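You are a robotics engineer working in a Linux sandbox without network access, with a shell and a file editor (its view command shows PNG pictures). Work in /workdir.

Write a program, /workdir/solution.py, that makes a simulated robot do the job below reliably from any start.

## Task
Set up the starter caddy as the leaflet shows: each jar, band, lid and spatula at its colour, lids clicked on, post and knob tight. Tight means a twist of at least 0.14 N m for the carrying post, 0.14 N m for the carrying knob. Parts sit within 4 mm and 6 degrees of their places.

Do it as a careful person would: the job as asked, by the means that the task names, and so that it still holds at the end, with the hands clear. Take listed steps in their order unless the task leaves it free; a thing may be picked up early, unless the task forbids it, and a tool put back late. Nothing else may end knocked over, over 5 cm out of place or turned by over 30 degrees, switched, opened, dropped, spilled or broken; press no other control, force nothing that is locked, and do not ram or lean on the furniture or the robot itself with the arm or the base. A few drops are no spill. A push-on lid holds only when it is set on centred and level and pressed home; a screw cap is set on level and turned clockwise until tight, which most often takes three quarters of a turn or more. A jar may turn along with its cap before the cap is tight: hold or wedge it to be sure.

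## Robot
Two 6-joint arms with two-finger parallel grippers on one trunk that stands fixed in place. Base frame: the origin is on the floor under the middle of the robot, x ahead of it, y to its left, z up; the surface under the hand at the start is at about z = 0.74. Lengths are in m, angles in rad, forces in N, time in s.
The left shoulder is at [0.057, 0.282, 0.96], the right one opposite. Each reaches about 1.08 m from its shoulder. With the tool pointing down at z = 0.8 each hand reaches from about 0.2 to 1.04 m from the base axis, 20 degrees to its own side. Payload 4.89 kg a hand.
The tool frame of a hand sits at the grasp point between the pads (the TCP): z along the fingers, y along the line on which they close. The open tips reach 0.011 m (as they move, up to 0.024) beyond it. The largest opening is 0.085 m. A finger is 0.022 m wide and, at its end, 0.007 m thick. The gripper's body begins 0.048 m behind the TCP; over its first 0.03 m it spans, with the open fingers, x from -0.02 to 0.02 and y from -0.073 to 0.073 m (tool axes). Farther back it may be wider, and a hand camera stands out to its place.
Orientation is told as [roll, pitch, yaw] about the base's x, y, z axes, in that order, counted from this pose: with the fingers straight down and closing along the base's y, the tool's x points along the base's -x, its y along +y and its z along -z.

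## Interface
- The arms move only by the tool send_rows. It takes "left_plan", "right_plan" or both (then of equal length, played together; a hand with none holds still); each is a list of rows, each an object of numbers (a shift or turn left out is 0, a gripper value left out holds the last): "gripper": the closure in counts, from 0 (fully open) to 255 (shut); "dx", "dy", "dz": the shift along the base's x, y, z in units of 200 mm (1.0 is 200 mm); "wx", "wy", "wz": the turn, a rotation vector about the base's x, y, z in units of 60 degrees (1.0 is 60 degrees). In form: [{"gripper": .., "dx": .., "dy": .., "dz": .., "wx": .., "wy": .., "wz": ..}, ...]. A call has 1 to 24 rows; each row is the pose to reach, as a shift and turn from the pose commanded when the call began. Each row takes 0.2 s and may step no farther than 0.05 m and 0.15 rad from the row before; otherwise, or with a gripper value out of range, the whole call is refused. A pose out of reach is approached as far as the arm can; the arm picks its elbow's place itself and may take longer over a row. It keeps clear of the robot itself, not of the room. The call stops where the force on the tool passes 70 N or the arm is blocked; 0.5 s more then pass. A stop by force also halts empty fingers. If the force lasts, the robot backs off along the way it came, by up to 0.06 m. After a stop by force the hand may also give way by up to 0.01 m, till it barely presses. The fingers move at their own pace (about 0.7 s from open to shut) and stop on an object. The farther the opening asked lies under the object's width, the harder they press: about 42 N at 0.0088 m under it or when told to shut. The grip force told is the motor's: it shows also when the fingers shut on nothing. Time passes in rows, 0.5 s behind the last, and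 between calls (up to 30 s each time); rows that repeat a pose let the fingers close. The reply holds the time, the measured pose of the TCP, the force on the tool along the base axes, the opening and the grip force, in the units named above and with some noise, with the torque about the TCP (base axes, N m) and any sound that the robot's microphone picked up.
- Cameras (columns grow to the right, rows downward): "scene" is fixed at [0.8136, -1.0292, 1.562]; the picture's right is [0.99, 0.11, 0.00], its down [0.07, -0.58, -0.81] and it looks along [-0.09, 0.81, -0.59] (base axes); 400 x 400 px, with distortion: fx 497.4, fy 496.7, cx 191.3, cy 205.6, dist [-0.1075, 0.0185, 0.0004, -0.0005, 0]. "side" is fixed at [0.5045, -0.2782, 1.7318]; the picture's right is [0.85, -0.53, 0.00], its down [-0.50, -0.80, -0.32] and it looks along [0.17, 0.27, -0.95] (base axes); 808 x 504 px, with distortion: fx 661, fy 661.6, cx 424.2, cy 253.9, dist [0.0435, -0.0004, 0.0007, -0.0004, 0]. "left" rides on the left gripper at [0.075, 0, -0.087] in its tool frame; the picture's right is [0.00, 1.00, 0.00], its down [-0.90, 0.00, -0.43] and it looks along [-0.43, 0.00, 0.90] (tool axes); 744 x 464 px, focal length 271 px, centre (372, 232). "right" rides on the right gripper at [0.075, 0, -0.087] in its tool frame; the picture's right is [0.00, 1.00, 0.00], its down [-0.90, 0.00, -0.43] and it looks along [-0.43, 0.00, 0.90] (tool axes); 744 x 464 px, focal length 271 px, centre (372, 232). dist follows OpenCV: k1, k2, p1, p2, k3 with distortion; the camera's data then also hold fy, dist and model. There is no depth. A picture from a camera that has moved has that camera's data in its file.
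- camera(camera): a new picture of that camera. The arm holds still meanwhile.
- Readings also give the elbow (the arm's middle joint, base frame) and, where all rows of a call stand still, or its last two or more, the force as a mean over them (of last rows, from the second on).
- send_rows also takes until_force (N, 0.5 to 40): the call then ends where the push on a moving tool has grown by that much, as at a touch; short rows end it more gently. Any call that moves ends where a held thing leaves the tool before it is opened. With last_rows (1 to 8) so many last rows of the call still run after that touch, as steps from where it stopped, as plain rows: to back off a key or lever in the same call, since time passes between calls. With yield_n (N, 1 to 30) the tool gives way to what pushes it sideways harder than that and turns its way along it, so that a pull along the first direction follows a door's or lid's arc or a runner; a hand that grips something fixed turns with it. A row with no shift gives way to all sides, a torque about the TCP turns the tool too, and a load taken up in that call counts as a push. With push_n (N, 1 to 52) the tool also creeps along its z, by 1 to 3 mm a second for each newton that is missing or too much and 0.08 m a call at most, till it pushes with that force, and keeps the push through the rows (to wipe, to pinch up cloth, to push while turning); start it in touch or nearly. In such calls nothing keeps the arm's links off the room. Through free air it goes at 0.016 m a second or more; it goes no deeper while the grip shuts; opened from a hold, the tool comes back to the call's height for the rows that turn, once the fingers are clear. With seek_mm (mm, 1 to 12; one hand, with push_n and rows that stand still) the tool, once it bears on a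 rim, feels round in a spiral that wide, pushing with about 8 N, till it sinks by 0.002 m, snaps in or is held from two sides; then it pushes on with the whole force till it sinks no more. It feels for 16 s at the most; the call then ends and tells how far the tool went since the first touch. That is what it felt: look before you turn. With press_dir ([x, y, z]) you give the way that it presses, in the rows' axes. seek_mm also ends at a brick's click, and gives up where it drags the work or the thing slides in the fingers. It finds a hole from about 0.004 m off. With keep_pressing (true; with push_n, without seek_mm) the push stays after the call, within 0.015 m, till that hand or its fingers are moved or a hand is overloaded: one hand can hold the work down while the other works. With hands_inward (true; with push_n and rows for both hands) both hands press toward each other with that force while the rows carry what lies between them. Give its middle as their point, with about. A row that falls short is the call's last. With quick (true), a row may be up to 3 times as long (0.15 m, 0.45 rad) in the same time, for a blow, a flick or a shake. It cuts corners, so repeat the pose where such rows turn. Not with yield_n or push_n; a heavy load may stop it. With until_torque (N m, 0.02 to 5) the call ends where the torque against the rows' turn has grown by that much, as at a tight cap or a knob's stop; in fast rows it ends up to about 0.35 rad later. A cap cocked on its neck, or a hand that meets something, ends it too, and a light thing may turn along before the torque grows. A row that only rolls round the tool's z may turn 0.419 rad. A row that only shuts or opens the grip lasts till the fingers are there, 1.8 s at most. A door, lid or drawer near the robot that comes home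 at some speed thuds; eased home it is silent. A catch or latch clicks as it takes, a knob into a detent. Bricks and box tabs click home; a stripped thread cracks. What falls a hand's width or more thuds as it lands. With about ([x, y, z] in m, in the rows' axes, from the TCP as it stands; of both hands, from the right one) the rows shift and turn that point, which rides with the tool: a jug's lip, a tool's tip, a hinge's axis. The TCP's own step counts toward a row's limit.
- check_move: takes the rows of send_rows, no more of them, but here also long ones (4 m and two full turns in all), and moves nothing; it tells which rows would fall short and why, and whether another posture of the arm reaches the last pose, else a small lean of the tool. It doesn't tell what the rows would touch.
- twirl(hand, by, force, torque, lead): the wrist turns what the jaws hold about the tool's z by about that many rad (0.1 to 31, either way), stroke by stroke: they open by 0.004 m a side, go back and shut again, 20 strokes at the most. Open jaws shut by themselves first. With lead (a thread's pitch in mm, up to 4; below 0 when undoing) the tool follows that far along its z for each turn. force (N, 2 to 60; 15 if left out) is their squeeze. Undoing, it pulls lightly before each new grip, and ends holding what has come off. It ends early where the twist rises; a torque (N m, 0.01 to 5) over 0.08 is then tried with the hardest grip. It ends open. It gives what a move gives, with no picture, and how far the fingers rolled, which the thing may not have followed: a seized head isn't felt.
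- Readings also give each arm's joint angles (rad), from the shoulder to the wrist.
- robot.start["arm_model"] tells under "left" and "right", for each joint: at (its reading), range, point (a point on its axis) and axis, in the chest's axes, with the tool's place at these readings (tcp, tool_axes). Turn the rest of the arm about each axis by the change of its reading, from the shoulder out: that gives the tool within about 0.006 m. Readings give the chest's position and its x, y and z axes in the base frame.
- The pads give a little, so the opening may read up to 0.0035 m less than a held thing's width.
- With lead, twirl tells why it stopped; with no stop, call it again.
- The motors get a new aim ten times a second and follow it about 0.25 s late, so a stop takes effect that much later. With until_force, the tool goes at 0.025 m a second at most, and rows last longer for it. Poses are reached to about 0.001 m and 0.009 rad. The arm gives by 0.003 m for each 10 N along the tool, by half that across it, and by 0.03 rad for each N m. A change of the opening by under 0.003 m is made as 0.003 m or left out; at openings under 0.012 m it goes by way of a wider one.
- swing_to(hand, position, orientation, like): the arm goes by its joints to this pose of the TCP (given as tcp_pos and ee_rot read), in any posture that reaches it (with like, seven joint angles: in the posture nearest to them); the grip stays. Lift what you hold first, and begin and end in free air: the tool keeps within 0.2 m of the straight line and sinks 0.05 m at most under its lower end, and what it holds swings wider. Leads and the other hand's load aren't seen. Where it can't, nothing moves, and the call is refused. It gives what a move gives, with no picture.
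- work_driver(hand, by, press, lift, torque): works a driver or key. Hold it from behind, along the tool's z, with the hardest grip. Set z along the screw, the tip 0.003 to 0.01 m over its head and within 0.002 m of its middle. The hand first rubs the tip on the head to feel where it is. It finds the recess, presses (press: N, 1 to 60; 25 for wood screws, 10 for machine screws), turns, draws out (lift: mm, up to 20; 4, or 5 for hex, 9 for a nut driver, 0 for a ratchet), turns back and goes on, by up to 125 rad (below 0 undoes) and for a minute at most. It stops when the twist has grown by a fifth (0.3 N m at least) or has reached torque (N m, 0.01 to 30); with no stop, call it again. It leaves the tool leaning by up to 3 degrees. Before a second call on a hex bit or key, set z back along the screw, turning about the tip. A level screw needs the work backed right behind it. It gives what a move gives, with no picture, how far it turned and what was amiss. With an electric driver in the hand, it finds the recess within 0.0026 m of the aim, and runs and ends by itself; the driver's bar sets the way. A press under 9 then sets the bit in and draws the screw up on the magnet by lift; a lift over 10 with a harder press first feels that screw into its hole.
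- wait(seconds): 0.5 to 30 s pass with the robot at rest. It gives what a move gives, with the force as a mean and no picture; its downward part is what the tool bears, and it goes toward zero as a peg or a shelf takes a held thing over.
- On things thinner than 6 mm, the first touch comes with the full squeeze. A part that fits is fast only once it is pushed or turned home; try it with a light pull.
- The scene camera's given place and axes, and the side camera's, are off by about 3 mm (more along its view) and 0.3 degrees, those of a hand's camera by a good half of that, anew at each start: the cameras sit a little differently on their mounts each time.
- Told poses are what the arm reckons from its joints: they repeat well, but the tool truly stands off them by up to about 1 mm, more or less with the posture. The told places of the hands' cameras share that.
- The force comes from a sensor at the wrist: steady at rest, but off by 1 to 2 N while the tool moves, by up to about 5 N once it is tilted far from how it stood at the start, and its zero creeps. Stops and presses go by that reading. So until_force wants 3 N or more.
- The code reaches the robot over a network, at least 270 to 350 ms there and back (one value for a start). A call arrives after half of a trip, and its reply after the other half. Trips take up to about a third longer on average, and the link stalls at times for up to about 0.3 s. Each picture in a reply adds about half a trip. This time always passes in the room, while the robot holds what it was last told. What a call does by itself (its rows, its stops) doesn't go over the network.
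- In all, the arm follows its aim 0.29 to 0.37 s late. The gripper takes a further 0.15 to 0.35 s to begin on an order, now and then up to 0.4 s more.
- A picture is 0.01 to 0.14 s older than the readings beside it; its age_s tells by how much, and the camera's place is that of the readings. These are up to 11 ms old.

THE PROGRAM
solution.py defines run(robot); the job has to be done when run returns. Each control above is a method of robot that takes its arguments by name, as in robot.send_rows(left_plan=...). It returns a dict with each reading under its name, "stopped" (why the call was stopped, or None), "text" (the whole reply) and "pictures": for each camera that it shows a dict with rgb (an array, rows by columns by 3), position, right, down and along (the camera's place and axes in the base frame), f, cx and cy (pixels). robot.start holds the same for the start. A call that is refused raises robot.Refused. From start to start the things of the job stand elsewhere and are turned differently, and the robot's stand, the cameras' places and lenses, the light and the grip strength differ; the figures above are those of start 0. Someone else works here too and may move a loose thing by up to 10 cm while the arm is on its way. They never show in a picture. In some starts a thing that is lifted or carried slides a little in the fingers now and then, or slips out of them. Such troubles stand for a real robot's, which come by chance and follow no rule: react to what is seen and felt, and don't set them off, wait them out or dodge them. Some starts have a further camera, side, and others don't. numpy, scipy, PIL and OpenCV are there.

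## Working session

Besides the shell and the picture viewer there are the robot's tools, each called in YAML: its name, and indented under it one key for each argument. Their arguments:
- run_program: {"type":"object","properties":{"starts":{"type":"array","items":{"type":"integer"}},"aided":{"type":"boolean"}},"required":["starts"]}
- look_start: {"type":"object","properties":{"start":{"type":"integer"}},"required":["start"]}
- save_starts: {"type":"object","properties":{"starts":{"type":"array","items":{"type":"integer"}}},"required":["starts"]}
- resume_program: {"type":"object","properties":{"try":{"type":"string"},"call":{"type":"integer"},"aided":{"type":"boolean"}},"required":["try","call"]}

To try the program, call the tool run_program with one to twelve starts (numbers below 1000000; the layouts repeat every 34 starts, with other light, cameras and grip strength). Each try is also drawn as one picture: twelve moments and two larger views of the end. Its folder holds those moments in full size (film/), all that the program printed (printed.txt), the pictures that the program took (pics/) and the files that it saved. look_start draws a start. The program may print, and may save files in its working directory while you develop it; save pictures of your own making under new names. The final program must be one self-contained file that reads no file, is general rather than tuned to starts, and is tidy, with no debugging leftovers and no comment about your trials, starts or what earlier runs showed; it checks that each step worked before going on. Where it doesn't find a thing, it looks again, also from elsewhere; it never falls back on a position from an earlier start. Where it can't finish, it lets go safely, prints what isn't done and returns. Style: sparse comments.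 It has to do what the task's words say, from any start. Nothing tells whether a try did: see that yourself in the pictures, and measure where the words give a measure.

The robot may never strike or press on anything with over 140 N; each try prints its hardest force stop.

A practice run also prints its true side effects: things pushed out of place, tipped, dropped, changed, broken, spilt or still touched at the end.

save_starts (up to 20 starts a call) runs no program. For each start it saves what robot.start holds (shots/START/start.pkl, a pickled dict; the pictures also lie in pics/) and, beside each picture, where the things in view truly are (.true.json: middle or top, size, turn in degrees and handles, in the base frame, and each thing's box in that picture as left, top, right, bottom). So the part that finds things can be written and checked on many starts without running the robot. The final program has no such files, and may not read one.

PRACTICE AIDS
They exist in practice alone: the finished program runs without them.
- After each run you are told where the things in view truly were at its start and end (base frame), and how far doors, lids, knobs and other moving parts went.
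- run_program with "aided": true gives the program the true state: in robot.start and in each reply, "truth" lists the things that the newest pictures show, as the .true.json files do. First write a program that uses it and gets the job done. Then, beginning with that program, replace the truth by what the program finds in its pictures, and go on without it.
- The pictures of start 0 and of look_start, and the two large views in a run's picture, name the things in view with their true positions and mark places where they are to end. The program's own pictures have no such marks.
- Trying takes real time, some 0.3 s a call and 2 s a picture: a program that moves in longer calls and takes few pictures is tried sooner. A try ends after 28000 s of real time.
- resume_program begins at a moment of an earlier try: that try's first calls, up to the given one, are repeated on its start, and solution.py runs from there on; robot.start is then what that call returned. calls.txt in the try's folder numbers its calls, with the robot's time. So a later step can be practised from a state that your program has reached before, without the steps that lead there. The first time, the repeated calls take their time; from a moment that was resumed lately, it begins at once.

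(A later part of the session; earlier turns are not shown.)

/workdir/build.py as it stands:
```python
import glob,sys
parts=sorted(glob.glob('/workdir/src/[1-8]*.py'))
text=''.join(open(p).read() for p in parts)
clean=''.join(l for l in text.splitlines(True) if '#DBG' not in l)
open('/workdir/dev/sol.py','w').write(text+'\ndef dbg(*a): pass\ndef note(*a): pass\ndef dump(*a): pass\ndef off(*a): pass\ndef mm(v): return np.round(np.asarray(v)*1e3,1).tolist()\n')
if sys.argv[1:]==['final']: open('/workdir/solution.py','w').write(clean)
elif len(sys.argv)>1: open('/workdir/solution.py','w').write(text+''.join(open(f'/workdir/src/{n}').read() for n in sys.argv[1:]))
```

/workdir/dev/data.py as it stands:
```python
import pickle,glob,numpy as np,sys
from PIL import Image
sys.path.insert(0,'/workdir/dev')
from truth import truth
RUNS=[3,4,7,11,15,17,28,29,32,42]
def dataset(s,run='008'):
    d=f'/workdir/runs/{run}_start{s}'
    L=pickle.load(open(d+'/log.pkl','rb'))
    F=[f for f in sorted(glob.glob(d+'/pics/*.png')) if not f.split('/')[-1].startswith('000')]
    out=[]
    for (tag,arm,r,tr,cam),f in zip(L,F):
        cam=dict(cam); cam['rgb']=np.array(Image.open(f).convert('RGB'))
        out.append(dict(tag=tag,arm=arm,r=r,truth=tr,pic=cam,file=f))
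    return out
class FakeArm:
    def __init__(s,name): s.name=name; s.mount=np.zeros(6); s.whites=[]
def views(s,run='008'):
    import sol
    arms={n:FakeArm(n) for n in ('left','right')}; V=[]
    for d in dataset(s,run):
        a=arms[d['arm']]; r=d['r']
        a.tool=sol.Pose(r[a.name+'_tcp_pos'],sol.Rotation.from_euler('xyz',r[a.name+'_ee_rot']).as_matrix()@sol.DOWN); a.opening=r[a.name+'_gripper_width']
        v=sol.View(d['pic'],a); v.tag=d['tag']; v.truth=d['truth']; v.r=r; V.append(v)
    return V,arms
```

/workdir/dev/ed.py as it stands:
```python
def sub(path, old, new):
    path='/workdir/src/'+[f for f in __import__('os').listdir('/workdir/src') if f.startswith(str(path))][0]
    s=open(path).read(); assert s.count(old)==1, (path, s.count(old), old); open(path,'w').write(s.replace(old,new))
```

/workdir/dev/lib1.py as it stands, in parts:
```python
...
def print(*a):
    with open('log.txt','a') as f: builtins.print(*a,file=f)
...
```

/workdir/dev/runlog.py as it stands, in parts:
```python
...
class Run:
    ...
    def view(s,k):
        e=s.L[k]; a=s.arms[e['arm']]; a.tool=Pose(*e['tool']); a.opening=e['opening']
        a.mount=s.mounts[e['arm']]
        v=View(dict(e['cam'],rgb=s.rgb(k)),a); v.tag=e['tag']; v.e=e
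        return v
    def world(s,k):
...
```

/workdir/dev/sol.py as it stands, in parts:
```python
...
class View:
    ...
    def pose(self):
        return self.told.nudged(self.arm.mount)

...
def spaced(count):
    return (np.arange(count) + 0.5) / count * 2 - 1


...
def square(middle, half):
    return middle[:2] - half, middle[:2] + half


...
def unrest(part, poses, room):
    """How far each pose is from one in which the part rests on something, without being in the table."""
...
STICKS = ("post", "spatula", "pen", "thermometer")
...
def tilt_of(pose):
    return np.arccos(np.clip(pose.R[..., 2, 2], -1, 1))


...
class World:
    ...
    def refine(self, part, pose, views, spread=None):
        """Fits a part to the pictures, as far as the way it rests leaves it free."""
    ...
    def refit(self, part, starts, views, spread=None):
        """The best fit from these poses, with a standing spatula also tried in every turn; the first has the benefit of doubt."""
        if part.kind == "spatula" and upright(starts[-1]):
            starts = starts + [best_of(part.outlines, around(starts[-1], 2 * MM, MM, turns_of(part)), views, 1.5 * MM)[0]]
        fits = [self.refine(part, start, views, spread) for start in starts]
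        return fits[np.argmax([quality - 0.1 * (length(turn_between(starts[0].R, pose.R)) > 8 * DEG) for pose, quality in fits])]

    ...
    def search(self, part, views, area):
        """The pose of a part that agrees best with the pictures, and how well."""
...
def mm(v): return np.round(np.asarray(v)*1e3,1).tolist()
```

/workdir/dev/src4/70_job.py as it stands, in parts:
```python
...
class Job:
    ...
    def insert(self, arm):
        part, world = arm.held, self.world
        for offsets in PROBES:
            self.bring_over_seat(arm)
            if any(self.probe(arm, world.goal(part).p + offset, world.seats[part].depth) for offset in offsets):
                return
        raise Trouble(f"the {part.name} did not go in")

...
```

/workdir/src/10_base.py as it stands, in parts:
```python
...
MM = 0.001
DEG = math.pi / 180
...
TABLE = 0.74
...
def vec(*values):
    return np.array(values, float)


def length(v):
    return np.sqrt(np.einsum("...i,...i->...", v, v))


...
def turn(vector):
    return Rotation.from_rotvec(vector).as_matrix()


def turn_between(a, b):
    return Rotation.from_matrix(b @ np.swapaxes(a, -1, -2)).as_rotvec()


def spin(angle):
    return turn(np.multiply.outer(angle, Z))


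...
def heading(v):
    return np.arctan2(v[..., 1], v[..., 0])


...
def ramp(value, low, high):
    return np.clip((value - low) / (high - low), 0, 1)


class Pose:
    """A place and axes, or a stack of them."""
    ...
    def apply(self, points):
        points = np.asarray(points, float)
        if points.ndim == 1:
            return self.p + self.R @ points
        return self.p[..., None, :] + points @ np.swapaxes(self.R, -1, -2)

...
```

```bash
cd /workdir && cat > /tmp/e2.py <<'E'
import sys; sys.path.insert(0,'dev')
from ed import sub
sub(40, 'np.arange(0, 180, 6) * DEG if part.kind == "spatula" else np.zeros(1)', 'np.arange(-90, 90, 6) * DEG if part.kind == "spatula" else np.zeros(1)')
sub(40, 'for pose in seats]', 'for pose in seats if pose]')
sub(40, '''class Seat:''', '''def lying(part, spot, yaw):
    """The pose of a part that lies on its side on the table, with its middle over a spot."""
    slope, height = (9.3 * DEG, 0.0103) if part.kind == "thermometer" else (0, part.solids[0][0])
    axes = spin(yaw) @ turn((math.pi / 2 - slope) * Y) @ spin(math.pi / 2)
    return Pose(vec(*spot[:2], TABLE + height) - part.height / 2 * axes[:, 2], axes)


def laid_flat(part, pose):
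    return lying(part, pose.apply(part.height / 2 * Z), heading(pose.R[:, 2]))


def lies_flat(part, pose, within):
    flat, ends = laid_flat(part, pose), np.outer((0, part.height), Z)
    return length(flat.apply(ends) - pose.apply(ends)).max() < within


class Seat:''')
sub(40, '''                slope, height = (9.3 * DEG, 0.0103) if part is self.thermometer else (0, part.solids[0][0])
                axes = spin(math.pi * spaced(8)) @ turn((math.pi / 2 - slope) * Y) @ spin(math.pi / 2)
                poses += [Pose(spot + height * Z - part.height / 2 * R[:, 2], R) for R in axes]
''', '''                poses += [lying(part, spot, yaw) for yaw in math.pi * spaced(8)]
''')
sub(40, '''            spread = vec(0.003, 0.003, 0, lean, lean, 0.05 * (part.kind == "spatula"))
''', '''            spread = vec(0.003, 0.003, 0, lean, lean, 0.05 * (part.kind == "spatula"))
        elif spread is None and lies_flat(part, pose, 0.2 * MM):
            spread = vec(0.003, 0.003, 0, 0, 0, 0.05)
''')
sub(40, '''        found = [(0.0, None)]
''', '''        natural += [laid_flat(part, pose) for pose in odd if part.kind in STICKS and lies_flat(part, pose, 0.012)]
        found = [(0.0, None)]
''')
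E
python /tmp/e2.py && python build.py && cat dev/thtest2.py | head -40; cat dev/losttest.py | head -40; sed -n 1,60p dev/runlog.py
```

```text
import sys,time;sys.path.insert(0,'/workdir/dev')
from thtest import *
import sol
for name in sys.argv[1:]:
    if name=='v': sol.dbg=print; continue
    s,V,W=load(name); T=true_thermo(s); th=W.thermometer; t=time.time()
    W.fence_off(V)
    err=lambda p:p and int(1e3*max(length(p.p-T.p),length(p.apply(.105*Z)-T.apply(.105*Z))))
    p,sc=W.search(th,V,WORK_AREA); t1=time.time()
    q,sc2=W.search(th,V,square(T.apply(.055*Z),0.17))
    print(name,'tilt',round(tilt_of(T)/DEG),round(sc,2),err(p),round(t1-t,1),'|',round(sc2,2),err(q),round(time.time()-t1,1),flush=True)
import sys,time;sys.path.insert(0,'/workdir/dev')
from holdstat import *
import sol
def groups(pat):
    for d in sorted(glob.glob('/workdir/runs/'+pat)):
        r=Run(d.split('/')[-1]); G={}
        for k,e in enumerate(r.L):
            if e['tag'].startswith('after'): G.setdefault(e['tag'][6:],[]).append(k)
        for n,ks in G.items(): yield r,n,ks
if __name__=='__main__':
  ims=[]
  if 'v' in sys.argv[3:]: sol.dbg=print
  for r,n,ks in groups(sys.argv[1]):
    W=r.world(ks[0]); part=W.named[n]; part.pose=None; V=[r.view(k) for k in ks]; t=time.time()
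    c=np.mean([v.tool.p for v in V],0)
    f,sc=W.search(part,V,square(c,0.19))
    tr=f and (true_of(V[0].e,part,f) or true_of(V[-1].e,part,f))
    print(r.d[-7:],n,len(V),round(time.time()-t,1),round(sc,2),f and round(tilt_of(f)/DEG),tr and (tr['tilt'],round(float(length(f.apply(part.height/2*Z)-tr['centre'])*1e3),1)),flush=True)
    if f: ims+=[crop(v,part,f,size=180) for v in V[:2]]
  mont(ims,sys.argv[2],8)
import sys,glob,pickle;sys.path.insert(0,'/workdir/dev')
from PIL import Image
from sol import *
from show import *
from data import FakeArm
class Run:
    def __init__(s,name):
        s.d=glob.glob(f'/workdir/runs/{name}')[0]
        s.L=pickle.load(open(s.d+'/log.pkl','rb'))
        s.F=[f for f in sorted(glob.glob(s.d+'/pics/*.png'),key=lambda f:int(f.split('/')[-1].split('_')[0])) if not f.split('/')[-1].startswith('000')]
        s.F=s.F[-len(s.L):]
        s.arms={n:FakeArm(n) for n in ('left','right')}
        s.mounts={n:[x for x in s.L if x['arm']==n][-1]['mount'] for n in s.arms if any(x['arm']==n for x in s.L)}
        for k in range(min(6,len(s.L))): s.view(k)
    def recalibrate(s):
        W=s.world(14)
        for n,a in s.arms.items():
            V=[s.view(k) for k in s.find('calib') if s.L[k]['arm']==n]
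            calibrate(a,W.base.outlines,W.base.pose,V); s.mounts[n]=a.mount
        return s
    def find(s,text): return [k for k,e in enumerate(s.L) if text in e['tag']]
    def rgb(s,k): return np.array(Image.open(s.F[k]).convert('RGB'))
    def view(s,k):
        e=s.L[k]; a=s.arms[e['arm']]; a.tool=Pose(*e['tool']); a.opening=e['opening']
        a.mount=s.mounts[e['arm']]
        v=View(dict(e['cam'],rgb=s.rgb(k)),a); v.tag=e['tag']; v.e=e
        return v
    def world(s,k):
        D=s.L[k]['world']; W=World()
        for p in [W.base,W.rack]+W.parts:
            if p.name in D['parts']: p.pose=Pose(*D['parts'][p.name])
            if p.name in D['seated'] and p.pose: W.seated[p]=W.base.pose.inverse()@p.pose
        for q in D['scenery']: W.scenery.append(make_leaflet()); W.scenery[-1].pose=Pose(*q)
        for p,R,sol_ in D.get('boxes',()): W.scenery.append(Part('box',None,sol_,[])); W.scenery[-1].pose=Pose(p,R)
        W.named={p.name:p for p in [W.base,W.rack]+W.parts}
        return W
    def sheet(s,ks,out='/tmp/a.png',cols=3,box=(122,30,622,380),scale=1):
        ims=[]
        for k in ks:
            im=Image.fromarray(s.rgb(k)).crop(box); im=im.resize((int(im.width*scale),int(im.height*scale)),Image.LANCZOS)
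            ImageDraw.Draw(im).text((3,3),f"{k} {s.L[k]['tag']}",fill=(255,0,255)); ims.append(im)
        mont(ims,out,cols)
if __name__=='__main__':
    r=Run(sys.argv[1]); r.sheet([k for t in sys.argv[2:] for k in ([int(t)] if t.isdigit() else r.find(t))])
```

```bash
cd /workdir && cat > dev/closetest.py <<'E'
import sys,re,time;sys.path.insert(0,'/workdir/dev')
from runlog import *
import sol
N={'jar': 'starter jar', 'band': 'level band', 'spatula': 'jar spatula', 'lid': 'jar lid', 'pen': 'marker pen', 'thermometer': 'long thermometer'}
for name in sys.argv[1:]:
    r=Run(name); part=None
    for l in open(r.d+'/log.txt'):
        m=re.match(r'  locate (.*?) \[',l)
        if m: part=m.group(1)
        m=re.match(r'  close (\[.*?\]) (\S+) (\[.*?\]) (\d+) (.*)',l)
        if m and part.split()[-1] in ('thermometer','pen','spatula'):
            ks=eval(m.group(1))
            if not ks: continue
            W=r.world(ks[-1]); p=W.named[part]; p.pose=None; V=[r.view(k) for k in ks]; t=time.time()
            f,sc=W.search(p,V,square(np.array(eval(m.group(3)))/1e3,0.13))
            c=f.apply(p.height/2*Z); T=[x for v in V for x in v.e['truth'] or [] if N[p.kind] in x['name']]
            T=min(T,key=lambda x:length(x['centre']-c)) if T else None
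            print(name,part,ks[0],'old',m.group(2),m.group(5)[9:],'| new',round(sc,2),round(tilt_of(f)/DEG),T and mm(T['centre']-c),round(time.time()-t,1),flush=True)
E
(python dev/closetest.py 019_start76 019_start59 019_start96 > /tmp/c1.txt 2>&1 &) ; python dev/closetest.py 019_start39 019_start52 019_start67 019_start71 019_start72 > /tmp/c2.txt 2>&1; sleep 20; cat /tmp/c1.txt /tmp/c2.txt
```

```text
019_start76 thermometer 14 old 0.8 [-0.1, -1.4, -0.5] tilt 81 | new 0.81 81 [-0.2, -1.5, -0.3] 5.3
019_start76 thermometer 158 old 0.74 [-1.0, -2.0, -0.0] tilt 81 | new 0.77 81 [-0.2, -1.6, -0.3] 4.7
019_start76 thermometer 165 old 0.77 [-0.3, -1.1, -0.4] tilt 81 | new 0.76 81 [-0.5, -1.5, -0.3] 4.7
019_start76 thermometer 172 old 0.77 [-1.0, -1.7, 0.0] tilt 81 | new 0.77 81 [-0.3, -1.7, -0.3] 4.6
019_start59 thermometer 14 old 0.75 [7.0, -4.7, 1.2] tilt 81 | new 0.76 81 [0.3, 0.1, -0.3] 5.1
019_start59 blue spatula 136 old 0.49 [-0.7, -0.8, 0.0] tilt 1 | new 0.74 0 [-0.7, -0.8, 0.0] 6.4
019_start59 green spatula 181 old 0.73 [-1.3, -0.6, -0.2] tilt 1 | new 0.8 0 [-1.4, -0.7, 0.0] 8.4
019_start59 pen 220 old 0.52 [0.0, -3.5, -3.0] tilt 90 | new 0.53 93 [-2.0, -3.6, -2.5] 4.6
019_start59 pen 227 old 0.42 [11.1, 10.3, -7.3] tilt 90 | new 0.49 90 [51.0, 48.3, 0.5] 4.8
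019_start59 pen 232 old 0.6 [-1.6, -2.2, -0.2] tilt 90 | new 0.6 90 [-2.1, -2.5, 0.5] 5.2
019_start59 thermometer 241 old 0.71 [-1.6, -0.3, -0.1] tilt 81 | new 0.69 81 [-1.0, -1.3, -0.3] 4.9
019_start96 thermometer 14 old 0.7 [0.3, 0.5, 0.1] tilt 87 | new 0.7 87 [0.3, 0.5, 0.1] 5.0
019_start96 thermometer 56 old 0.76 [-0.5, -0.8, -0.7] tilt 81 | new 0.75 81 [-0.5, -0.7, -0.3] 4.8
019_start39 thermometer 14 old 0.81 [0.5, 0.9, -0.9] tilt 81 | new 0.8 81 [0.5, 0.9, -0.3] 5.2
019_start39 thermometer 132 old 0.8 [-0.6, -2.4, -1.0] tilt 81 | new 0.78 81 [-0.4, -2.8, -0.3] 4.8
019_start52 thermometer 14 old 0.77 [-0.5, 0.0, -0.5] tilt 81 | new 0.78 81 [-0.6, 0.0, -0.3] 5.0
019_start52 thermometer 172 old 0.75 [-0.2, 0.4, -0.7] tilt 81 | new 0.75 81 [-0.2, 0.5, -0.3] 5.1
019_start52 thermometer 181 old 0.72 [1.0, -0.1, 0.5] tilt 81 | new 0.69 81 [0.8, 0.7, -0.3] 4.9
019_start67 thermometer 14 old 0.7 [0.5, -0.6, 0.2] tilt 81 | new 0.71 81 [-0.4, -0.4, -0.3] 5.8
019_start67 blue spatula 91 old 0.81 [-0.9, -0.3, 0.0] tilt 0 | new 0.83 0 [-0.9, -0.3, 0.0] 7.4
019_start67 thermometer 126 old 0.74 [-1.6, -1.0, 0.1] tilt 81 | new 0.74 81 [-0.9, -0.6, -0.3] 5.9
019_start71 thermometer 14 old 0.73 [0.4, -0.5, 0.6] tilt 81 | new 0.73 81 [0.8, -0.6, -0.3] 5.6
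019_start71 thermometer 145 old 0.64 [1.6, -0.4, -0.7] tilt 81 | new 0.63 81 [1.5, -0.2, -0.3] 5.3
019_start72 thermometer 14 old 0.76 [-0.2, -1.8, -0.7] tilt 81 | new 0.75 81 [-0.5, -1.8, -0.3] 4.8
019_start72 thermometer 125 old 0.72 [-0.0, 0.5, -0.8] tilt 81 | new 0.72 81 [-0.3, 0.7, -0.3] 5.3
```

```bash
cd /workdir && cat > /tmp/e3.py <<'E'
import sys; sys.path.insert(0,'dev')
from ed import sub
sub(40, '''        natural += [laid_flat(part, pose) for pose in odd if part.kind in STICKS and lies_flat(part, pose, 0.012)]
''', '')
sub(40, '''            odds *= ramp(unrest(''', '''            if odds < 1 and part.kind in STICKS and lies_flat(part, pose, 0.008):
                (pose, quality), odds = self.refine(part, laid_flat(part, pose), views), 1.0
            odds *= ramp(unrest(''')
E
python /tmp/e3.py && python build.py 90_debug.py && cat > dev/refittest.py <<'E'
import sys,re,time;sys.path.insert(0,'/workdir/dev')
from runlog import *
for name in sys.argv[1:]:
    r=Run(name); out=[]
    for k,e in enumerate(r.L):
        if e['tag'].startswith('done') and 'spatula' in e['tag'] or e['tag'].startswith('sight ') and 'spatula' in e['tag']:
            W=r.world(k); p=W.named[e['tag'].split(' ',1)[1]]; V=[r.view(k)]+([r.view(k+1)] if e['tag'][0]=='s' else []); t=time.time()
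            f,q=W.refit(p,[p.pose],V,vec(.001,.001,.001,.02,.02,.04) if e['tag'][0]=='d' else None)
            out.append(f"{e['tag'][0]}{k}:{round(turn_between(p.pose.R,f.R)[2]/DEG)}/{q:.2f}")
    print(name,*out,round(time.time()-t,1),flush=True)
E
(python dev/closetest.py 019_start59 > /tmp/c1.txt 2>&1 &) ; python dev/refittest.py 019_start59 019_start39 019_start52 019_start67 019_start71 019_start72 019_start60 019_start76; cat /tmp/c1.txt
```

```text
019_start59 s106:3/0.89 s141:32/0.91 d149:30/0.70 s150:1/0.92 s186:0/0.80 d190:-1/0.68 s191:-2/0.77 d195:-1/0.45 s196:2/0.88 d216:0/0.94 0.0
019_start39 s101:0/0.92 d105:-1/0.84 s106:1/0.95 d111:0/0.95 s112:-1/0.82 d116:-1/0.82 s117:1/0.89 d121:0/0.85 0.0
019_start52 s91:1/0.91 d95:0/0.85 s96:1/0.94 d100:0/0.90 s101:0/0.81 d105:0/0.76 s106:1/0.91 d110:0/0.89 0.0
019_start67 s89:0/0.87 s96:1/0.93 d100:0/0.86 s101:0/0.93 d105:0/0.93 s106:-2/0.87 d110:0/0.79 s111:1/0.91 d116:-1/0.86 0.0
019_start71 s116:0/0.90 d120:0/0.84 s121:1/0.93 d125:0/0.94 s126:-1/0.94 d130:0/0.87 s131:0/0.95 d135:4/0.88 0.0
019_start72 s89:1/0.93 d94:0/0.81 s95:1/0.94 d99:0/0.94 s100:-4/0.91 d104:0/0.83 s105:1/0.89 d111:0/0.86 0.0
019_start60 s101:3/0.94 d105:-1/0.83 s106:1/0.92 d110:0/0.97 s111:0/0.96 d115:0/0.88 s116:3/0.91 d120:-1/0.84 0.0
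019_start76 s105:1/0.93 d112:0/0.75 s113:1/0.94 d123:0/0.94 s124:-3/0.82 d129:-1/0.47 s130:1/0.93 d150:-1/0.95 0.0
019_start59 thermometer 14 old 0.75 [7.0, -4.7, 1.2] tilt 81 | new 0.76 81 [0.3, 0.1, -0.3] 5.1
019_start59 blue spatula 136 old 0.49 [-0.7, -0.8, 0.0] tilt 1 | new 0.74 0 [-0.7, -0.8, 0.0] 6.6
```

run_program:
  starts: [110,111,112,113,115,117,118,121,123,125,127,132]
  aided: false

```text
start 110: the program ran to its end; ended at 1803 s after 745 calls; force stops 0; side effects: none; picture: runs/022_start110/film.png
truly, at the start (base frame, m): caddy base middle [0.611, -0.041, 0.76], turned -135.0 degrees; rye starter jar middle [0.411, 0.04, 0.779], turned 18.0 degrees; level band middle [0.752, -0.162, 0.746], turned -142.0 degrees; jar spatula middle [0.831, -0.223, 0.812], turned -42.0 degrees; wheat starter jar middle [0.703, 0.138, 0.779], turned -2.0 degrees; level band middle [0.668, -0.242, 0.746], turned -51.0 degrees; jar spatula middle [0.916, -0.13, 0.812], turned -42.0 degrees; spelt starter jar middle [0.486, 0.101, 0.779], turned -33.0 degrees; level band middle [0.827, 0.01, 0.746], turned 161.0 degrees; jar spatula middle [0.774, -0.285, 0.812], turned -42.0 degrees; barley starter jar middle [0.58, 0.165, 0.779], turned -34.0 degrees; level band middle [0.781, -0.073, 0.746], turned -53.0 degrees; jar spatula middle [0.859, -0.192, 0.812], turned -42.0 degrees; long thermometer middle [1.028, -0.04, 0.75], turned 47.0 degrees; marker pen middle [0.802, -0.254, 0.81], turned -42.0 degrees; jar lid middle [0.592, 0.308, 0.748], turned -100.0 degrees
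truly, at the end (base frame, m): caddy base middle [0.611, -0.041, 0.76], turned -135.0 degrees; rye starter jar middle [0.676, -0.035, 0.789], turned 38.0 degrees; level band middle [0.676, -0.034, 0.796], turned 169.0 degrees; jar spatula middle [0.713, 0.003, 0.812], turned 44.0 degrees; wheat starter jar middle [0.606, -0.105, 0.789], turned -42.0 degrees; level band middle [0.607, -0.105, 0.796], turned -70.0 degrees; jar spatula middle [0.568, -0.144, 0.812], turned 45.0 degrees; spelt starter jar middle [0.616, 0.024, 0.789], turned -53.0 degrees; level band middle [0.616, 0.025, 0.796], turned 141.0 degrees; jar spatula middle [0.654, 0.062, 0.812], turned 45.0 degrees; barley starter jar middle [0.546, -0.046, 0.789], turned -54.0 degrees; level band middle [0.546, -0.047, 0.796], turned -73.0 degrees; jar spatula middle [0.509, -0.085, 0.812], turned 45.0 degrees; long thermometer middle [0.57, 0.005, 0.801], turned 80.0 degrees; marker pen middle [0.655, -0.084, 0.81], turned -58.0 degrees; jar lid middle [0.676, -0.035, 0.823], turned -130.0 degrees
The caddy is set up.

start 111: the program ran to its end; ended at 1500 s after 612 calls; force stops 0; side effects: none; picture: runs/022_start111/film.png
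truly, at the start (base frame, m): caddy base middle [0.66, -0.001, 0.76], turned -39.0 degrees; rye starter jar middle [0.379, 0.071, 0.779], turned -114.0 degrees; level band middle [0.749, -0.161, 0.746], turned -39.0 degrees; jar spatula middle [0.855, -0.168, 0.812], turned -46.0 degrees; wheat starter jar middle [0.601, 0.372, 0.779], turned -164.0 degrees; level band middle [0.567, -0.13, 0.746], turned -116.0 degrees; jar spatula middle [0.945, -0.08, 0.812], turned -46.0 degrees; spelt starter jar middle [0.474, 0.118, 0.779], turned -43.0 degrees; level band middle [0.863, 0.066, 0.746], turned -32.0 degrees; jar spatula middle [0.795, -0.227, 0.812], turned -46.0 degrees; barley starter jar middle [0.6, 0.226, 0.779], turned -32.0 degrees; level band middle [0.819, -0.1, 0.746], turned -45.0 degrees; jar spatula middle [0.885, -0.139, 0.812], turned -46.0 degrees; long thermometer middle [0.913, -0.109, 0.801], turned -46.0 degrees; marker pen middle [0.825, -0.198, 0.81], turned -46.0 degrees; jar lid middle [0.533, 0.294, 0.748], turned -130.0 degrees
truly, at the end (base frame, m): caddy base middle [0.659, -0.001, 0.76], turned -41.0 degrees; rye starter jar middle [0.65, 0.064, 0.789], turned -124.0 degrees; level band middle [0.65, 0.064, 0.796], turned 32.0 degrees; jar spatula middle [0.609, 0.098, 0.812], turned -41.0 degrees; wheat starter jar middle [0.725, -0.002, 0.789], turned 146.0 degrees; level band middle [0.725, -0.002, 0.796], turned -36.0 degrees; jar spatula middle [0.765, -0.037, 0.812], turned -39.0 degrees; spelt starter jar middle [0.595, 0.0, 0.789], turned -44.0 degrees; level band middle [0.595, 0.0, 0.796], turned -142.0 degrees; jar spatula middle [0.554, 0.035, 0.812], turned -42.0 degrees; barley starter jar middle [0.67,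 -0.065, 0.789], turned -62.0 degrees; level band middle [0.67, -0.065, 0.796], turned 15.0 degrees; jar spatula middle [0.71, -0.1, 0.812], turned -42.0 degrees; long thermometer middle [0.621, -0.05, 0.801], turned -36.0 degrees; marker pen middle [0.7, 0.046, 0.81], turned -26.0 degrees; jar lid middle [0.65, 0.064, 0.823], turned -159.0 degrees
The caddy is set up.

start 112: the program ran to its end; ended at 1545 s after 600 calls; force stops 0; side effects: none; picture: runs/022_start112/film.png
truly, at the start (base frame, m): caddy base middle [0.586, -0.002, 0.76], turned -121.0 degrees; rye starter jar middle [0.377, 0.075, 0.779], turned 51.0 degrees; level band middle [0.71, -0.121, 0.746], turned -40.0 degrees; jar spatula middle [0.84, -0.156, 0.812], turned -47.0 degrees; wheat starter jar middle [0.682, 0.22, 0.779], turned -110.0 degrees; level band middle [0.68, -0.231, 0.746], turned -128.0 degrees; jar spatula middle [0.932, -0.07, 0.812], turned -47.0 degrees; spelt starter jar middle [0.456, 0.145, 0.779], turned -17.0 degrees; level band middle [0.84, 0.082, 0.746], turned 126.0 degrees; jar spatula middle [0.779, -0.213, 0.812], turned -47.0 degrees; barley starter jar middle [0.529, 0.23, 0.779], turned -49.0 degrees; level band middle [0.811, -0.05, 0.746], turned -51.0 degrees; jar spatula middle [0.871, -0.127, 0.812], turned -47.0 degrees; long thermometer middle [0.899, -0.098, 0.801], turned -47.0 degrees; marker pen middle [0.809, -0.185, 0.81], turned -47.0 degrees; jar lid middle [0.518, 0.35, 0.748], turned 43.0 degrees
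truly, at the end (base frame, m): caddy base middle [0.584, -0.003, 0.76], turned -121.0 degrees; rye starter jar middle [0.646, 0.018, 0.789], turned 112.0 degrees; level band middle [0.646, 0.018, 0.796], turned -80.0 degrees; jar spatula middle [0.674, 0.064, 0.812], turned -121.0 degrees; wheat starter jar middle [0.594, -0.067, 0.789], turned -140.0 degrees; level band middle [0.595, -0.067, 0.796], turned -168.0 degrees; jar spatula middle [0.566, -0.112, 0.812], turned -121.0 degrees; spelt starter jar middle [0.575, 0.062, 0.789], turned -17.0 degrees; level band middle [0.575, 0.062, 0.796], turned 106.0 degrees; jar spatula middle [0.602, 0.107, 0.812], turned 58.0 degrees; barley starter jar middle [0.523, -0.024, 0.789], turned -79.0 degrees; level band middle [0.523, -0.024, 0.796], turned 79.0 degrees; jar spatula middle [0.495, -0.069, 0.812], turned -122.0 degrees; long thermometer middle [0.529, 0.027, 0.801], turned -47.0 degrees; marker pen middle [0.637, -0.035, 0.81], turned -57.0 degrees; jar lid middle [0.646, 0.018, 0.823], turned 14.0 degrees
The caddy is set up.

start 113: the program ran to its end; ended at 1520 s after 633 calls; force stops 0; side effects: none; picture: runs/022_start113/film.png
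truly, at the start (base frame, m): caddy base middle [0.773, 0.042, 0.76], turned -85.0 degrees; rye starter jar middle [0.608, 0.12, 0.779], turned 131.0 degrees; level band middle [0.691, -0.164, 0.746], turned -98.0 degrees; jar spatula middle [0.663, -0.263, 0.812], turned -88.0 degrees; wheat starter jar middle [0.92, 0.194, 0.779], turned 9.0 degrees; level band middle [0.606, -0.022, 0.746], turned -143.0 degrees; jar spatula middle [0.789, -0.259, 0.812], turned -88.0 degrees; spelt starter jar middle [0.626, 0.217, 0.779], turned 20.0 degrees; level band middle [0.909, -0.142, 0.746], turned -81.0 degrees; jar spatula middle [0.579, -0.265, 0.812], turned -88.0 degrees; barley starter jar middle [0.831, 0.226, 0.779], turned 71.0 degrees; level band middle [0.819, -0.173, 0.746], turned -111.0 degrees; jar spatula middle [0.705, -0.262, 0.812], turned -88.0 degrees; long thermometer middle [0.938, -0.029, 0.75], turned 164.0 degrees; marker pen middle [0.621, -0.264, 0.81], turned -88.0 degrees; jar lid middle [0.939, 0.284, 0.748], turned 129.0 degrees
truly, at the end (base frame, m): caddy base middle [0.772, 0.041, 0.76], turned -86.0 degrees; rye starter jar middle [0.811, 0.094, 0.789], turned 161.0 degrees; level band middle [0.811, 0.093, 0.796], turned -59.0 degrees; jar spatula middle [0.806, 0.147, 0.812], turned -86.0 degrees; wheat starter jar middle [0.819, -0.006, 0.789], turned 19.0 degrees; level band middle [0.818, -0.006, 0.796], turned -162.0 degrees; jar spatula middle [0.822, -0.059, 0.812], turned -86.0 degrees; spelt starter jar middle [0.727, 0.087, 0.789], turned 23.0 degrees; level band middle [0.726, 0.088, 0.796], turned -81.0 degrees; jar spatula middle [0.723, 0.14, 0.812], turned -86.0 degrees; barley starter jar middle [0.735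, -0.013, 0.789], turned 71.0 degrees; level band middle [0.735, -0.013, 0.796], turned -62.0 degrees; jar spatula middle [0.739, -0.065, 0.812], turned -87.0 degrees; long thermometer middle [0.71, 0.039, 0.801], turned 137.0 degrees; marker pen middle [0.834, 0.046, 0.81], turned -59.0 degrees; jar lid middle [0.811, 0.094, 0.823], turned 138.0 degrees
The caddy is set up.

start 115: the program ran to its end; ended at 1467 s after 603 calls; force stops 0; side effects: none; picture: runs/022_start115/film.png
truly, at the start (base frame, m): caddy base middle [0.661, 0.011, 0.76], turned -45.0 degrees; rye starter jar middle [0.467, 0.002, 0.779], turned 85.0 degrees; level band middle [0.749, -0.151, 0.746], turned -42.0 degrees; jar spatula middle [0.872, -0.157, 0.812], turned -46.0 degrees; wheat starter jar middle [0.585, 0.254, 0.779], turned -98.0 degrees; level band middle [0.682, -0.235, 0.746], turned 13.0 degrees; jar spatula middle [0.963, -0.069, 0.812], turned -46.0 degrees; spelt starter jar middle [0.497, 0.088, 0.779], turned -44.0 degrees; level band middle [0.89, -0.005, 0.746], turned 40.0 degrees; jar spatula middle [0.812, -0.215, 0.812], turned -46.0 degrees; barley starter jar middle [0.537, 0.188, 0.779], turned -47.0 degrees; level band middle [0.806, -0.087, 0.746], turned -47.0 degrees; jar spatula middle [0.903, -0.128, 0.812], turned -46.0 degrees; long thermometer middle [0.931, -0.097, 0.801], turned -46.0 degrees; marker pen middle [0.842, -0.186, 0.81], turned -46.0 degrees; jar lid middle [0.624, 0.352, 0.748], turned -175.0 degrees
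truly, at the end (base frame, m): caddy base middle [0.661, 0.011, 0.76], turned -49.0 degrees; rye starter jar middle [0.66, 0.076, 0.789], turned 165.0 degrees; level band middle [0.66, 0.076, 0.796], turned -1.0 degrees; jar spatula middle [0.625, 0.116, 0.812], turned -49.0 degrees; wheat starter jar middle [0.725, 0.001, 0.789], turned -149.0 degrees; level band middle [0.725, 0.001, 0.796], turned 53.0 degrees; jar spatula middle [0.76, -0.039, 0.812], turned -48.0 degrees; spelt starter jar middle [0.597, 0.021, 0.789], turned -44.0 degrees; level band middle [0.596, 0.021, 0.796], turned 49.0 degrees; jar spatula middle [0.561, 0.061, 0.812], turned -50.0 degrees; barley starter jar middle [0.662, -0.054, 0.789], turned -87.0 degrees; level band middle [0.663, -0.054, 0.796], turned 13.0 degrees; jar spatula middle [0.697, -0.094, 0.812], turned -50.0 degrees; long thermometer middle [0.616, -0.033, 0.801], turned -37.0 degrees; marker pen middle [0.706, 0.052, 0.81], turned -26.0 degrees; jar lid middle [0.66, 0.076, 0.823], turned 135.0 degrees
The caddy is set up.

start 117: the program ran to its end; ended at 1884 s after 820 calls; force stops 0; side effects: none; picture: runs/022_start117/film.png
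truly, at the start (base frame, m): caddy base middle [0.602, -0.018, 0.76], turned -47.0 degrees; rye starter jar middle [0.399, -0.032, 0.779], turned 157.0 degrees; level band middle [0.715, -0.217, 0.746], turned -68.0 degrees; jar spatula middle [0.799, -0.276, 0.812], turned -41.0 degrees; wheat starter jar middle [0.683, 0.203, 0.779], turned 165.0 degrees; level band middle [0.632, -0.288, 0.746], turned 26.0 degrees; jar spatula middle [0.882, -0.18, 0.812], turned -41.0 degrees; spelt starter jar middle [0.452, 0.07, 0.779], turned -45.0 degrees; level band middle [0.874, -0.044, 0.746], turned -147.0 degrees; jar spatula middle [0.745, -0.339, 0.812], turned -41.0 degrees; barley starter jar middle [0.572, 0.192, 0.779], turned -39.0 degrees; level band middle [0.76, -0.104, 0.746], turned -47.0 degrees; jar spatula middle [0.827, -0.244, 0.812], turned -41.0 degrees; long thermometer middle [1.038, -0.035, 0.75], turned -7.0 degrees; marker pen middle [0.772, -0.307, 0.81], turned -41.0 degrees; jar lid middle [0.604, 0.299, 0.748], turned -128.0 degrees
truly, at the end (base frame, m): caddy base middle [0.602, -0.018, 0.76], turned -47.0 degrees; rye starter jar middle [0.599, 0.048, 0.789], turned 176.0 degrees; level band middle [0.599, 0.048, 0.796], turned -28.0 degrees; jar spatula middle [0.562, 0.087, 0.812], turned 133.0 degrees; wheat starter jar middle [0.667, -0.027, 0.789], turned 165.0 degrees; level band middle [0.667, -0.027, 0.796], turned 66.0 degrees; jar spatula middle [0.702, -0.065, 0.812], turned -47.0 degrees; spelt starter jar middle [0.537, -0.01, 0.789], turned -53.0 degrees; level band middle [0.537, -0.01, 0.796], turned -127.0 degrees; jar spatula middle [0.5, 0.03, 0.812], turned -48.0 degrees; barley starter jar middle [0.605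, -0.083, 0.789], turned -48.0 degrees; level band middle [0.605, -0.083, 0.796], turned 23.0 degrees; jar spatula middle [0.64, -0.122, 0.812], turned -47.0 degrees; long thermometer middle [0.561, -0.06, 0.801], turned 105.0 degrees; marker pen middle [0.647, 0.024, 0.81], turned -11.0 degrees; jar lid middle [0.599, 0.048, 0.823], turned -88.0 degrees
The caddy is set up.

start 118: the program ran to its end; ended at 2201 s after 888 calls; force stops 0; side effects: none; picture: runs/022_start118/film.png
truly, at the start (base frame, m): caddy base middle [0.644, 0.014, 0.76], turned -38.0 degrees; rye starter jar middle [0.37, 0.058, 0.779], turned 65.0 degrees; level band middle [0.744, -0.137, 0.746], turned -49.0 degrees; jar spatula middle [0.88, -0.165, 0.812], turned -49.0 degrees; wheat starter jar middle [0.592, 0.265, 0.779], turned -90.0 degrees; level band middle [0.673, -0.223, 0.746], turned 57.0 degrees; jar spatula middle [0.975, -0.081, 0.812], turned -49.0 degrees; spelt starter jar middle [0.469, 0.126, 0.779], turned -51.0 degrees; level band middle [0.93, 0.002, 0.746], turned -131.0 degrees; jar spatula middle [0.817, -0.22, 0.812], turned -49.0 degrees; barley starter jar middle [0.549, 0.184, 0.779], turned -52.0 degrees; level band middle [0.838, -0.068, 0.746], turned -57.0 degrees; jar spatula middle [0.911, -0.137, 0.812], turned -49.0 degrees; long thermometer middle [0.808, -0.265, 0.75], turned -64.0 degrees; marker pen middle [0.848, -0.192, 0.81], turned -49.0 degrees; jar lid middle [0.568, 0.391, 0.748], turned 134.0 degrees
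truly, at the end (base frame, m): caddy base middle [0.642, 0.014, 0.76], turned -42.0 degrees; rye starter jar middle [0.633, 0.079, 0.789], turned 74.0 degrees; level band middle [0.633, 0.079, 0.796], turned 0.0 degrees; jar spatula middle [0.593, 0.114, 0.812], turned -42.0 degrees; wheat starter jar middle [0.707, 0.012, 0.789], turned -90.0 degrees; level band middle [0.707, 0.012, 0.796], turned 89.0 degrees; jar spatula middle [0.746, -0.024, 0.812], turned -42.0 degrees; spelt starter jar middle [0.575, 0.017, 0.789], turned -71.0 degrees; level band middle [0.575, 0.017, 0.796], turned -119.0 degrees; jar spatula middle [0.537, 0.052, 0.812], turned -43.0 degrees; barley starter jar middle [0.652, -0.051, 0.789], turned -53.0 degrees; level band middle [0.652, -0.05, 0.796], turned 151.0 degrees; jar spatula middle [0.691, -0.086, 0.812], turned -45.0 degrees; long thermometer middle [0.613, 0.032, 0.777], turned 18.0 degrees; marker pen middle [0.683, 0.06, 0.81], turned -29.0 degrees; jar lid middle [0.633, 0.079, 0.823], turned 133.0 degrees
The caddy is set up.

start 121: the program ran to its end; ended at 1576 s after 661 calls; force stops 0; side effects: none; picture: runs/022_start121/film.png
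truly, at the start (base frame, m): caddy base middle [0.634, -0.024, 0.76], turned -41.0 degrees; rye starter jar middle [0.459, -0.105, 0.779], turned -108.0 degrees; level band middle [0.703, -0.203, 0.746], turned -42.0 degrees; jar spatula middle [0.801, -0.279, 0.812], turned -45.0 degrees; wheat starter jar middle [0.681, 0.167, 0.779], turned 11.0 degrees; level band middle [0.644, -0.27, 0.746], turned 73.0 degrees; jar spatula middle [0.89, -0.19, 0.812], turned -45.0 degrees; spelt starter jar middle [0.485, 0.088, 0.779], turned 48.0 degrees; level band middle [0.857, -0.013, 0.746], turned -56.0 degrees; jar spatula middle [0.742, -0.338, 0.812], turned -45.0 degrees; barley starter jar middle [0.554, 0.154, 0.779], turned 27.0 degrees; level band middle [0.795, -0.163, 0.746], turned 12.0 degrees; jar spatula middle [0.831, -0.249, 0.812], turned -45.0 degrees; long thermometer middle [0.993, -0.089, 0.75], turned 84.0 degrees; marker pen middle [0.771, -0.309, 0.81], turned -45.0 degrees; jar lid middle [0.549, 0.311, 0.748], turned 94.0 degrees
truly, at the end (base frame, m): caddy base middle [0.633, -0.023, 0.76], turned -42.0 degrees; rye starter jar middle [0.624, 0.042, 0.789], turned -78.0 degrees; level band middle [0.624, 0.042, 0.796], turned 17.0 degrees; jar spatula middle [0.584, 0.076, 0.812], turned -42.0 degrees; wheat starter jar middle [0.699, -0.025, 0.789], turned 21.0 degrees; level band middle [0.699, -0.024, 0.796], turned 116.0 degrees; jar spatula middle [0.738, -0.06, 0.812], turned -42.0 degrees; spelt starter jar middle [0.568, -0.021, 0.789], turned 28.0 degrees; level band middle [0.569, -0.022, 0.796], turned -26.0 degrees; jar spatula middle [0.528, 0.014, 0.812], turned -42.0 degrees; barley starter jar middle [0.643, -0.088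, 0.789], turned 27.0 degrees; level band middle [0.642, -0.088, 0.796], turned -118.0 degrees; jar spatula middle [0.683, -0.123, 0.812], turned -42.0 degrees; long thermometer middle [0.592, -0.074, 0.801], turned 98.0 degrees; marker pen middle [0.674, 0.023, 0.81], turned -15.0 degrees; jar lid middle [0.624, 0.042, 0.823], turned 64.0 degrees
The caddy is set up.

start 123: the program ran to its end; ended at 1893 s after 789 calls; force stops 0; side effects: none; picture: runs/022_start123/film.png
truly, at the start (base frame, m): caddy base middle [0.697, 0.046, 0.76], turned -45.0 degrees; rye starter jar middle [0.481, 0.048, 0.779], turned 14.0 degrees; level band middle [0.745, -0.161, 0.746], turned -46.0 degrees; jar spatula middle [0.851, -0.193, 0.812], turned -43.0 degrees; wheat starter jar middle [0.737, 0.226, 0.779], turned -178.0 degrees; level band middle [0.629, -0.145, 0.746], turned -71.0 degrees; jar spatula middle [0.937, -0.1, 0.812], turned -43.0 degrees; spelt starter jar middle [0.504, 0.172, 0.779], turned 44.0 degrees; level band middle [0.904, 0.079, 0.746], turned -65.0 degrees; jar spatula middle [0.794, -0.254, 0.812], turned -43.0 degrees; barley starter jar middle [0.613, 0.229, 0.779], turned 138.0 degrees; level band middle [0.838, -0.072, 0.746], turned -21.0 degrees; jar spatula middle [0.88, -0.162, 0.812], turned -43.0 degrees; long thermometer middle [0.907, -0.13, 0.801], turned -43.0 degrees; marker pen middle [0.823, -0.223, 0.81], turned -43.0 degrees; jar lid middle [0.611, 0.381, 0.748], turned -65.0 degrees
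truly, at the end (base frame, m): caddy base middle [0.696, 0.046, 0.76], turned -45.0 degrees; rye starter jar middle [0.692, 0.111, 0.789], turned 14.0 degrees; level band middle [0.691, 0.111, 0.796], turned 4.0 degrees; jar spatula middle [0.653, 0.149, 0.812], turned -45.0 degrees; wheat starter jar middle [0.762, 0.04, 0.789], turned 142.0 degrees; level band middle [0.761, 0.041, 0.796], turned -40.0 degrees; jar spatula middle [0.799, 0.003, 0.812], turned -45.0 degrees; spelt starter jar middle [0.683, 0.338, 0.766], turned 167.0 degrees; level band middle [0.904, 0.079, 0.746], turned -65.0 degrees; jar spatula middle [0.594, 0.089, 0.812], turned -46.0 degrees; barley starter jar middle [0.702, -0.019, 0.789], turned 109.0 degrees; level band middle [0.702, -0.019, 0.796], turned 9.0 degrees; jar spatula middle [0.74, -0.056, 0.812], turned -47.0 degrees; long thermometer middle [0.65, 0.005, 0.801], turned -33.0 degrees; marker pen middle [0.74, 0.09, 0.81], turned -23.0 degrees; jar lid middle [0.692, 0.111, 0.823], turned -26.0 degrees
Not done: the green jar (the green jar was not found).
Not done: the green band (its turn did not come).
Not done: the green lid (its turn did not come).

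start 125: the program ran to its end; ended at 1469 s after 577 calls; force stops 0; side effects: none; picture: runs/022_start125/film.png
truly, at the start (base frame, m): caddy base middle [0.62, -0.032, 0.76], turned -46.0 degrees; rye starter jar middle [0.403, -0.039, 0.779], turned 0.0 degrees; level band middle [0.691, -0.224, 0.746], turned 157.0 degrees; jar spatula middle [0.817, -0.251, 0.812], turned -44.0 degrees; wheat starter jar middle [0.644, 0.229, 0.779], turned -80.0 degrees; level band middle [0.562, -0.198, 0.746], turned 177.0 degrees; jar spatula middle [0.905, -0.161, 0.812], turned -44.0 degrees; spelt starter jar middle [0.448, 0.066, 0.779], turned -50.0 degrees; level band middle [0.859, -0.067, 0.746], turned 154.0 degrees; jar spatula middle [0.759, -0.311, 0.812], turned -44.0 degrees; barley starter jar middle [0.563, 0.171, 0.779], turned -39.0 degrees; level band middle [0.787, 0.003, 0.746], turned 151.0 degrees; jar spatula middle [0.847, -0.221, 0.812], turned -44.0 degrees; long thermometer middle [0.874, -0.19, 0.801], turned -44.0 degrees; marker pen middle [0.788, -0.281, 0.81], turned -44.0 degrees; jar lid middle [0.53, 0.321, 0.748], turned 101.0 degrees
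truly, at the end (base frame, m): caddy base middle [0.618, -0.032, 0.76], turned -46.0 degrees; rye starter jar middle [0.615, 0.033, 0.789], turned 20.0 degrees; level band middle [0.614, 0.033, 0.796], turned -162.0 degrees; jar spatula middle [0.577, 0.072, 0.812], turned -47.0 degrees; wheat starter jar middle [0.684, -0.039, 0.789], turned -80.0 degrees; level band middle [0.684, -0.039, 0.796], turned -152.0 degrees; jar spatula middle [0.72, -0.077, 0.812], turned -46.0 degrees; spelt starter jar middle [0.554, -0.024, 0.789], turned -60.0 degrees; level band middle [0.554, -0.024, 0.796], turned -6.0 degrees; jar spatula middle [0.516, 0.014, 0.812], turned -47.0 degrees; barley starter jar middle [0.623, -0.096, 0.789], turned -39.0 degrees; level band middle [0.622, -0.097, 0.796], turned 21.0 degrees; jar spatula middle [0.659, -0.135, 0.812], turned -47.0 degrees; long thermometer middle [0.571, -0.072, 0.801], turned -34.0 degrees; marker pen middle [0.663, 0.011, 0.81], turned -24.0 degrees; jar lid middle [0.615, 0.033, 0.823], turned 141.0 degrees
The caddy is set up.

start 127: the program ran to its end; ended at 1532 s after 613 calls; force stops 0; side effects: none; picture: runs/022_start127/film.png
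truly, at the start (base frame, m): caddy base middle [0.619, -0.023, 0.76], turned -137.0 degrees; rye starter jar middle [0.4, -0.015, 0.779], turned -159.0 degrees; level band middle [0.731, -0.127, 0.746], turned -53.0 degrees; jar spatula middle [0.799, -0.192, 0.812], turned -50.0 degrees; wheat starter jar middle [0.599, 0.172, 0.779], turned 79.0 degrees; level band middle [0.63, -0.214, 0.746], turned -51.0 degrees; jar spatula middle [0.896, -0.112, 0.812], turned -50.0 degrees; spelt starter jar middle [0.487, 0.097, 0.779], turned -68.0 degrees; level band middle [0.837, 0.046, 0.746], turned -35.0 degrees; jar spatula middle [0.735, -0.246, 0.812], turned -50.0 degrees; barley starter jar middle [0.413, 0.146, 0.779], turned -81.0 degrees; level band middle [0.792, -0.069, 0.746], turned -43.0 degrees; jar spatula middle [0.832, -0.165, 0.812], turned -50.0 degrees; long thermometer middle [0.996, -0.043, 0.75], turned 55.0 degrees; marker pen middle [0.767, -0.219, 0.81], turned -50.0 degrees; jar lid middle [0.547, 0.356, 0.748], turned 79.0 degrees
truly, at the end (base frame, m): caddy base middle [0.619, -0.023, 0.76], turned -137.0 degrees; rye starter jar middle [0.684, -0.019, 0.789], turned -149.0 degrees; level band middle [0.685, -0.02, 0.796], turned -61.0 degrees; jar spatula middle [0.723, 0.017, 0.812], turned 43.0 degrees; wheat starter jar middle [0.611, -0.089, 0.789], turned 89.0 degrees; level band middle [0.612, -0.089, 0.796], turned -61.0 degrees; jar spatula middle [0.573, -0.124, 0.812], turned 43.0 degrees; spelt starter jar middle [0.628, 0.042, 0.789], turned -67.0 degrees; level band middle [0.628, 0.042, 0.796], turned 113.0 degrees; jar spatula middle [0.666, 0.078, 0.812], turned 43.0 degrees; barley starter jar middle [0.555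, -0.026, 0.789], turned -102.0 degrees; level band middle [0.554, -0.026, 0.796], turned -102.0 degrees; jar spatula middle [0.515, -0.064, 0.812], turned 42.0 degrees; long thermometer middle [0.579, 0.025, 0.801], turned 101.0 degrees; marker pen middle [0.661, -0.068, 0.81], turned -70.0 degrees; jar lid middle [0.684, -0.019, 0.823], turned 39.0 degrees
The caddy is set up.

start 132: the program ran to its end; ended at 1405 s after 580 calls; force stops 0; side effects: none; picture: runs/022_start132/film.png
truly, at the start (base frame, m): caddy base middle [0.674, 0.009, 0.76], turned -42.0 degrees; rye starter jar middle [0.506, -0.051, 0.779], turned 52.0 degrees; level band middle [0.684, -0.219, 0.746], turned -42.0 degrees; jar spatula middle [0.792, -0.245, 0.812], turned -47.0 degrees; wheat starter jar middle [0.617, 0.228, 0.779], turned 64.0 degrees; level band middle [0.568, -0.112, 0.746], turned -6.0 degrees; jar spatula middle [0.884, -0.16, 0.812], turned -47.0 degrees; spelt starter jar middle [0.433, 0.027, 0.779], turned -93.0 degrees; level band middle [0.9, 0.011, 0.746], turned -146.0 degrees; jar spatula middle [0.73, -0.302, 0.812], turned -47.0 degrees; barley starter jar middle [0.497, 0.106, 0.779], turned -40.0 degrees; level band middle [0.838, -0.073, 0.746], turned -52.0 degrees; jar spatula middle [0.823, -0.217, 0.812], turned -47.0 degrees; long thermometer middle [0.851, -0.187, 0.801], turned -47.0 degrees; marker pen middle [0.761, -0.274, 0.81], turned -47.0 degrees; jar lid middle [0.6, 0.364, 0.748], turned 148.0 degrees
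truly, at the end (base frame, m): caddy base middle [0.674, 0.008, 0.76], turned -42.0 degrees; rye starter jar middle [0.665, 0.073, 0.789], turned 32.0 degrees; level band middle [0.665, 0.073, 0.796], turned -2.0 degrees; jar spatula middle [0.625, 0.108, 0.812], turned -43.0 degrees; wheat starter jar middle [0.74, 0.006, 0.789], turned 24.0 degrees; level band middle [0.74, 0.006, 0.796], turned 14.0 degrees; jar spatula middle [0.779, -0.029, 0.812], turned -41.0 degrees; spelt starter jar middle [0.61, 0.011, 0.789], turned -82.0 degrees; level band middle [0.61, 0.01, 0.796], turned -136.0 degrees; jar spatula middle [0.569, 0.046, 0.812], turned -43.0 degrees; barley starter jar middle [0.683, -0.056, 0.789], turned -60.0 degrees; level band middle [0.683, -0.056, 0.796], turned -2.0 degrees; jar spatula middle [0.723, -0.091, 0.812], turned -44.0 degrees; long thermometer middle [0.63, -0.035, 0.801], turned -27.0 degrees; marker pen middle [0.715, 0.054, 0.81], turned -17.0 degrees; jar lid middle [0.665, 0.073, 0.823], turned 108.0 degrees
The caddy is set up.
```

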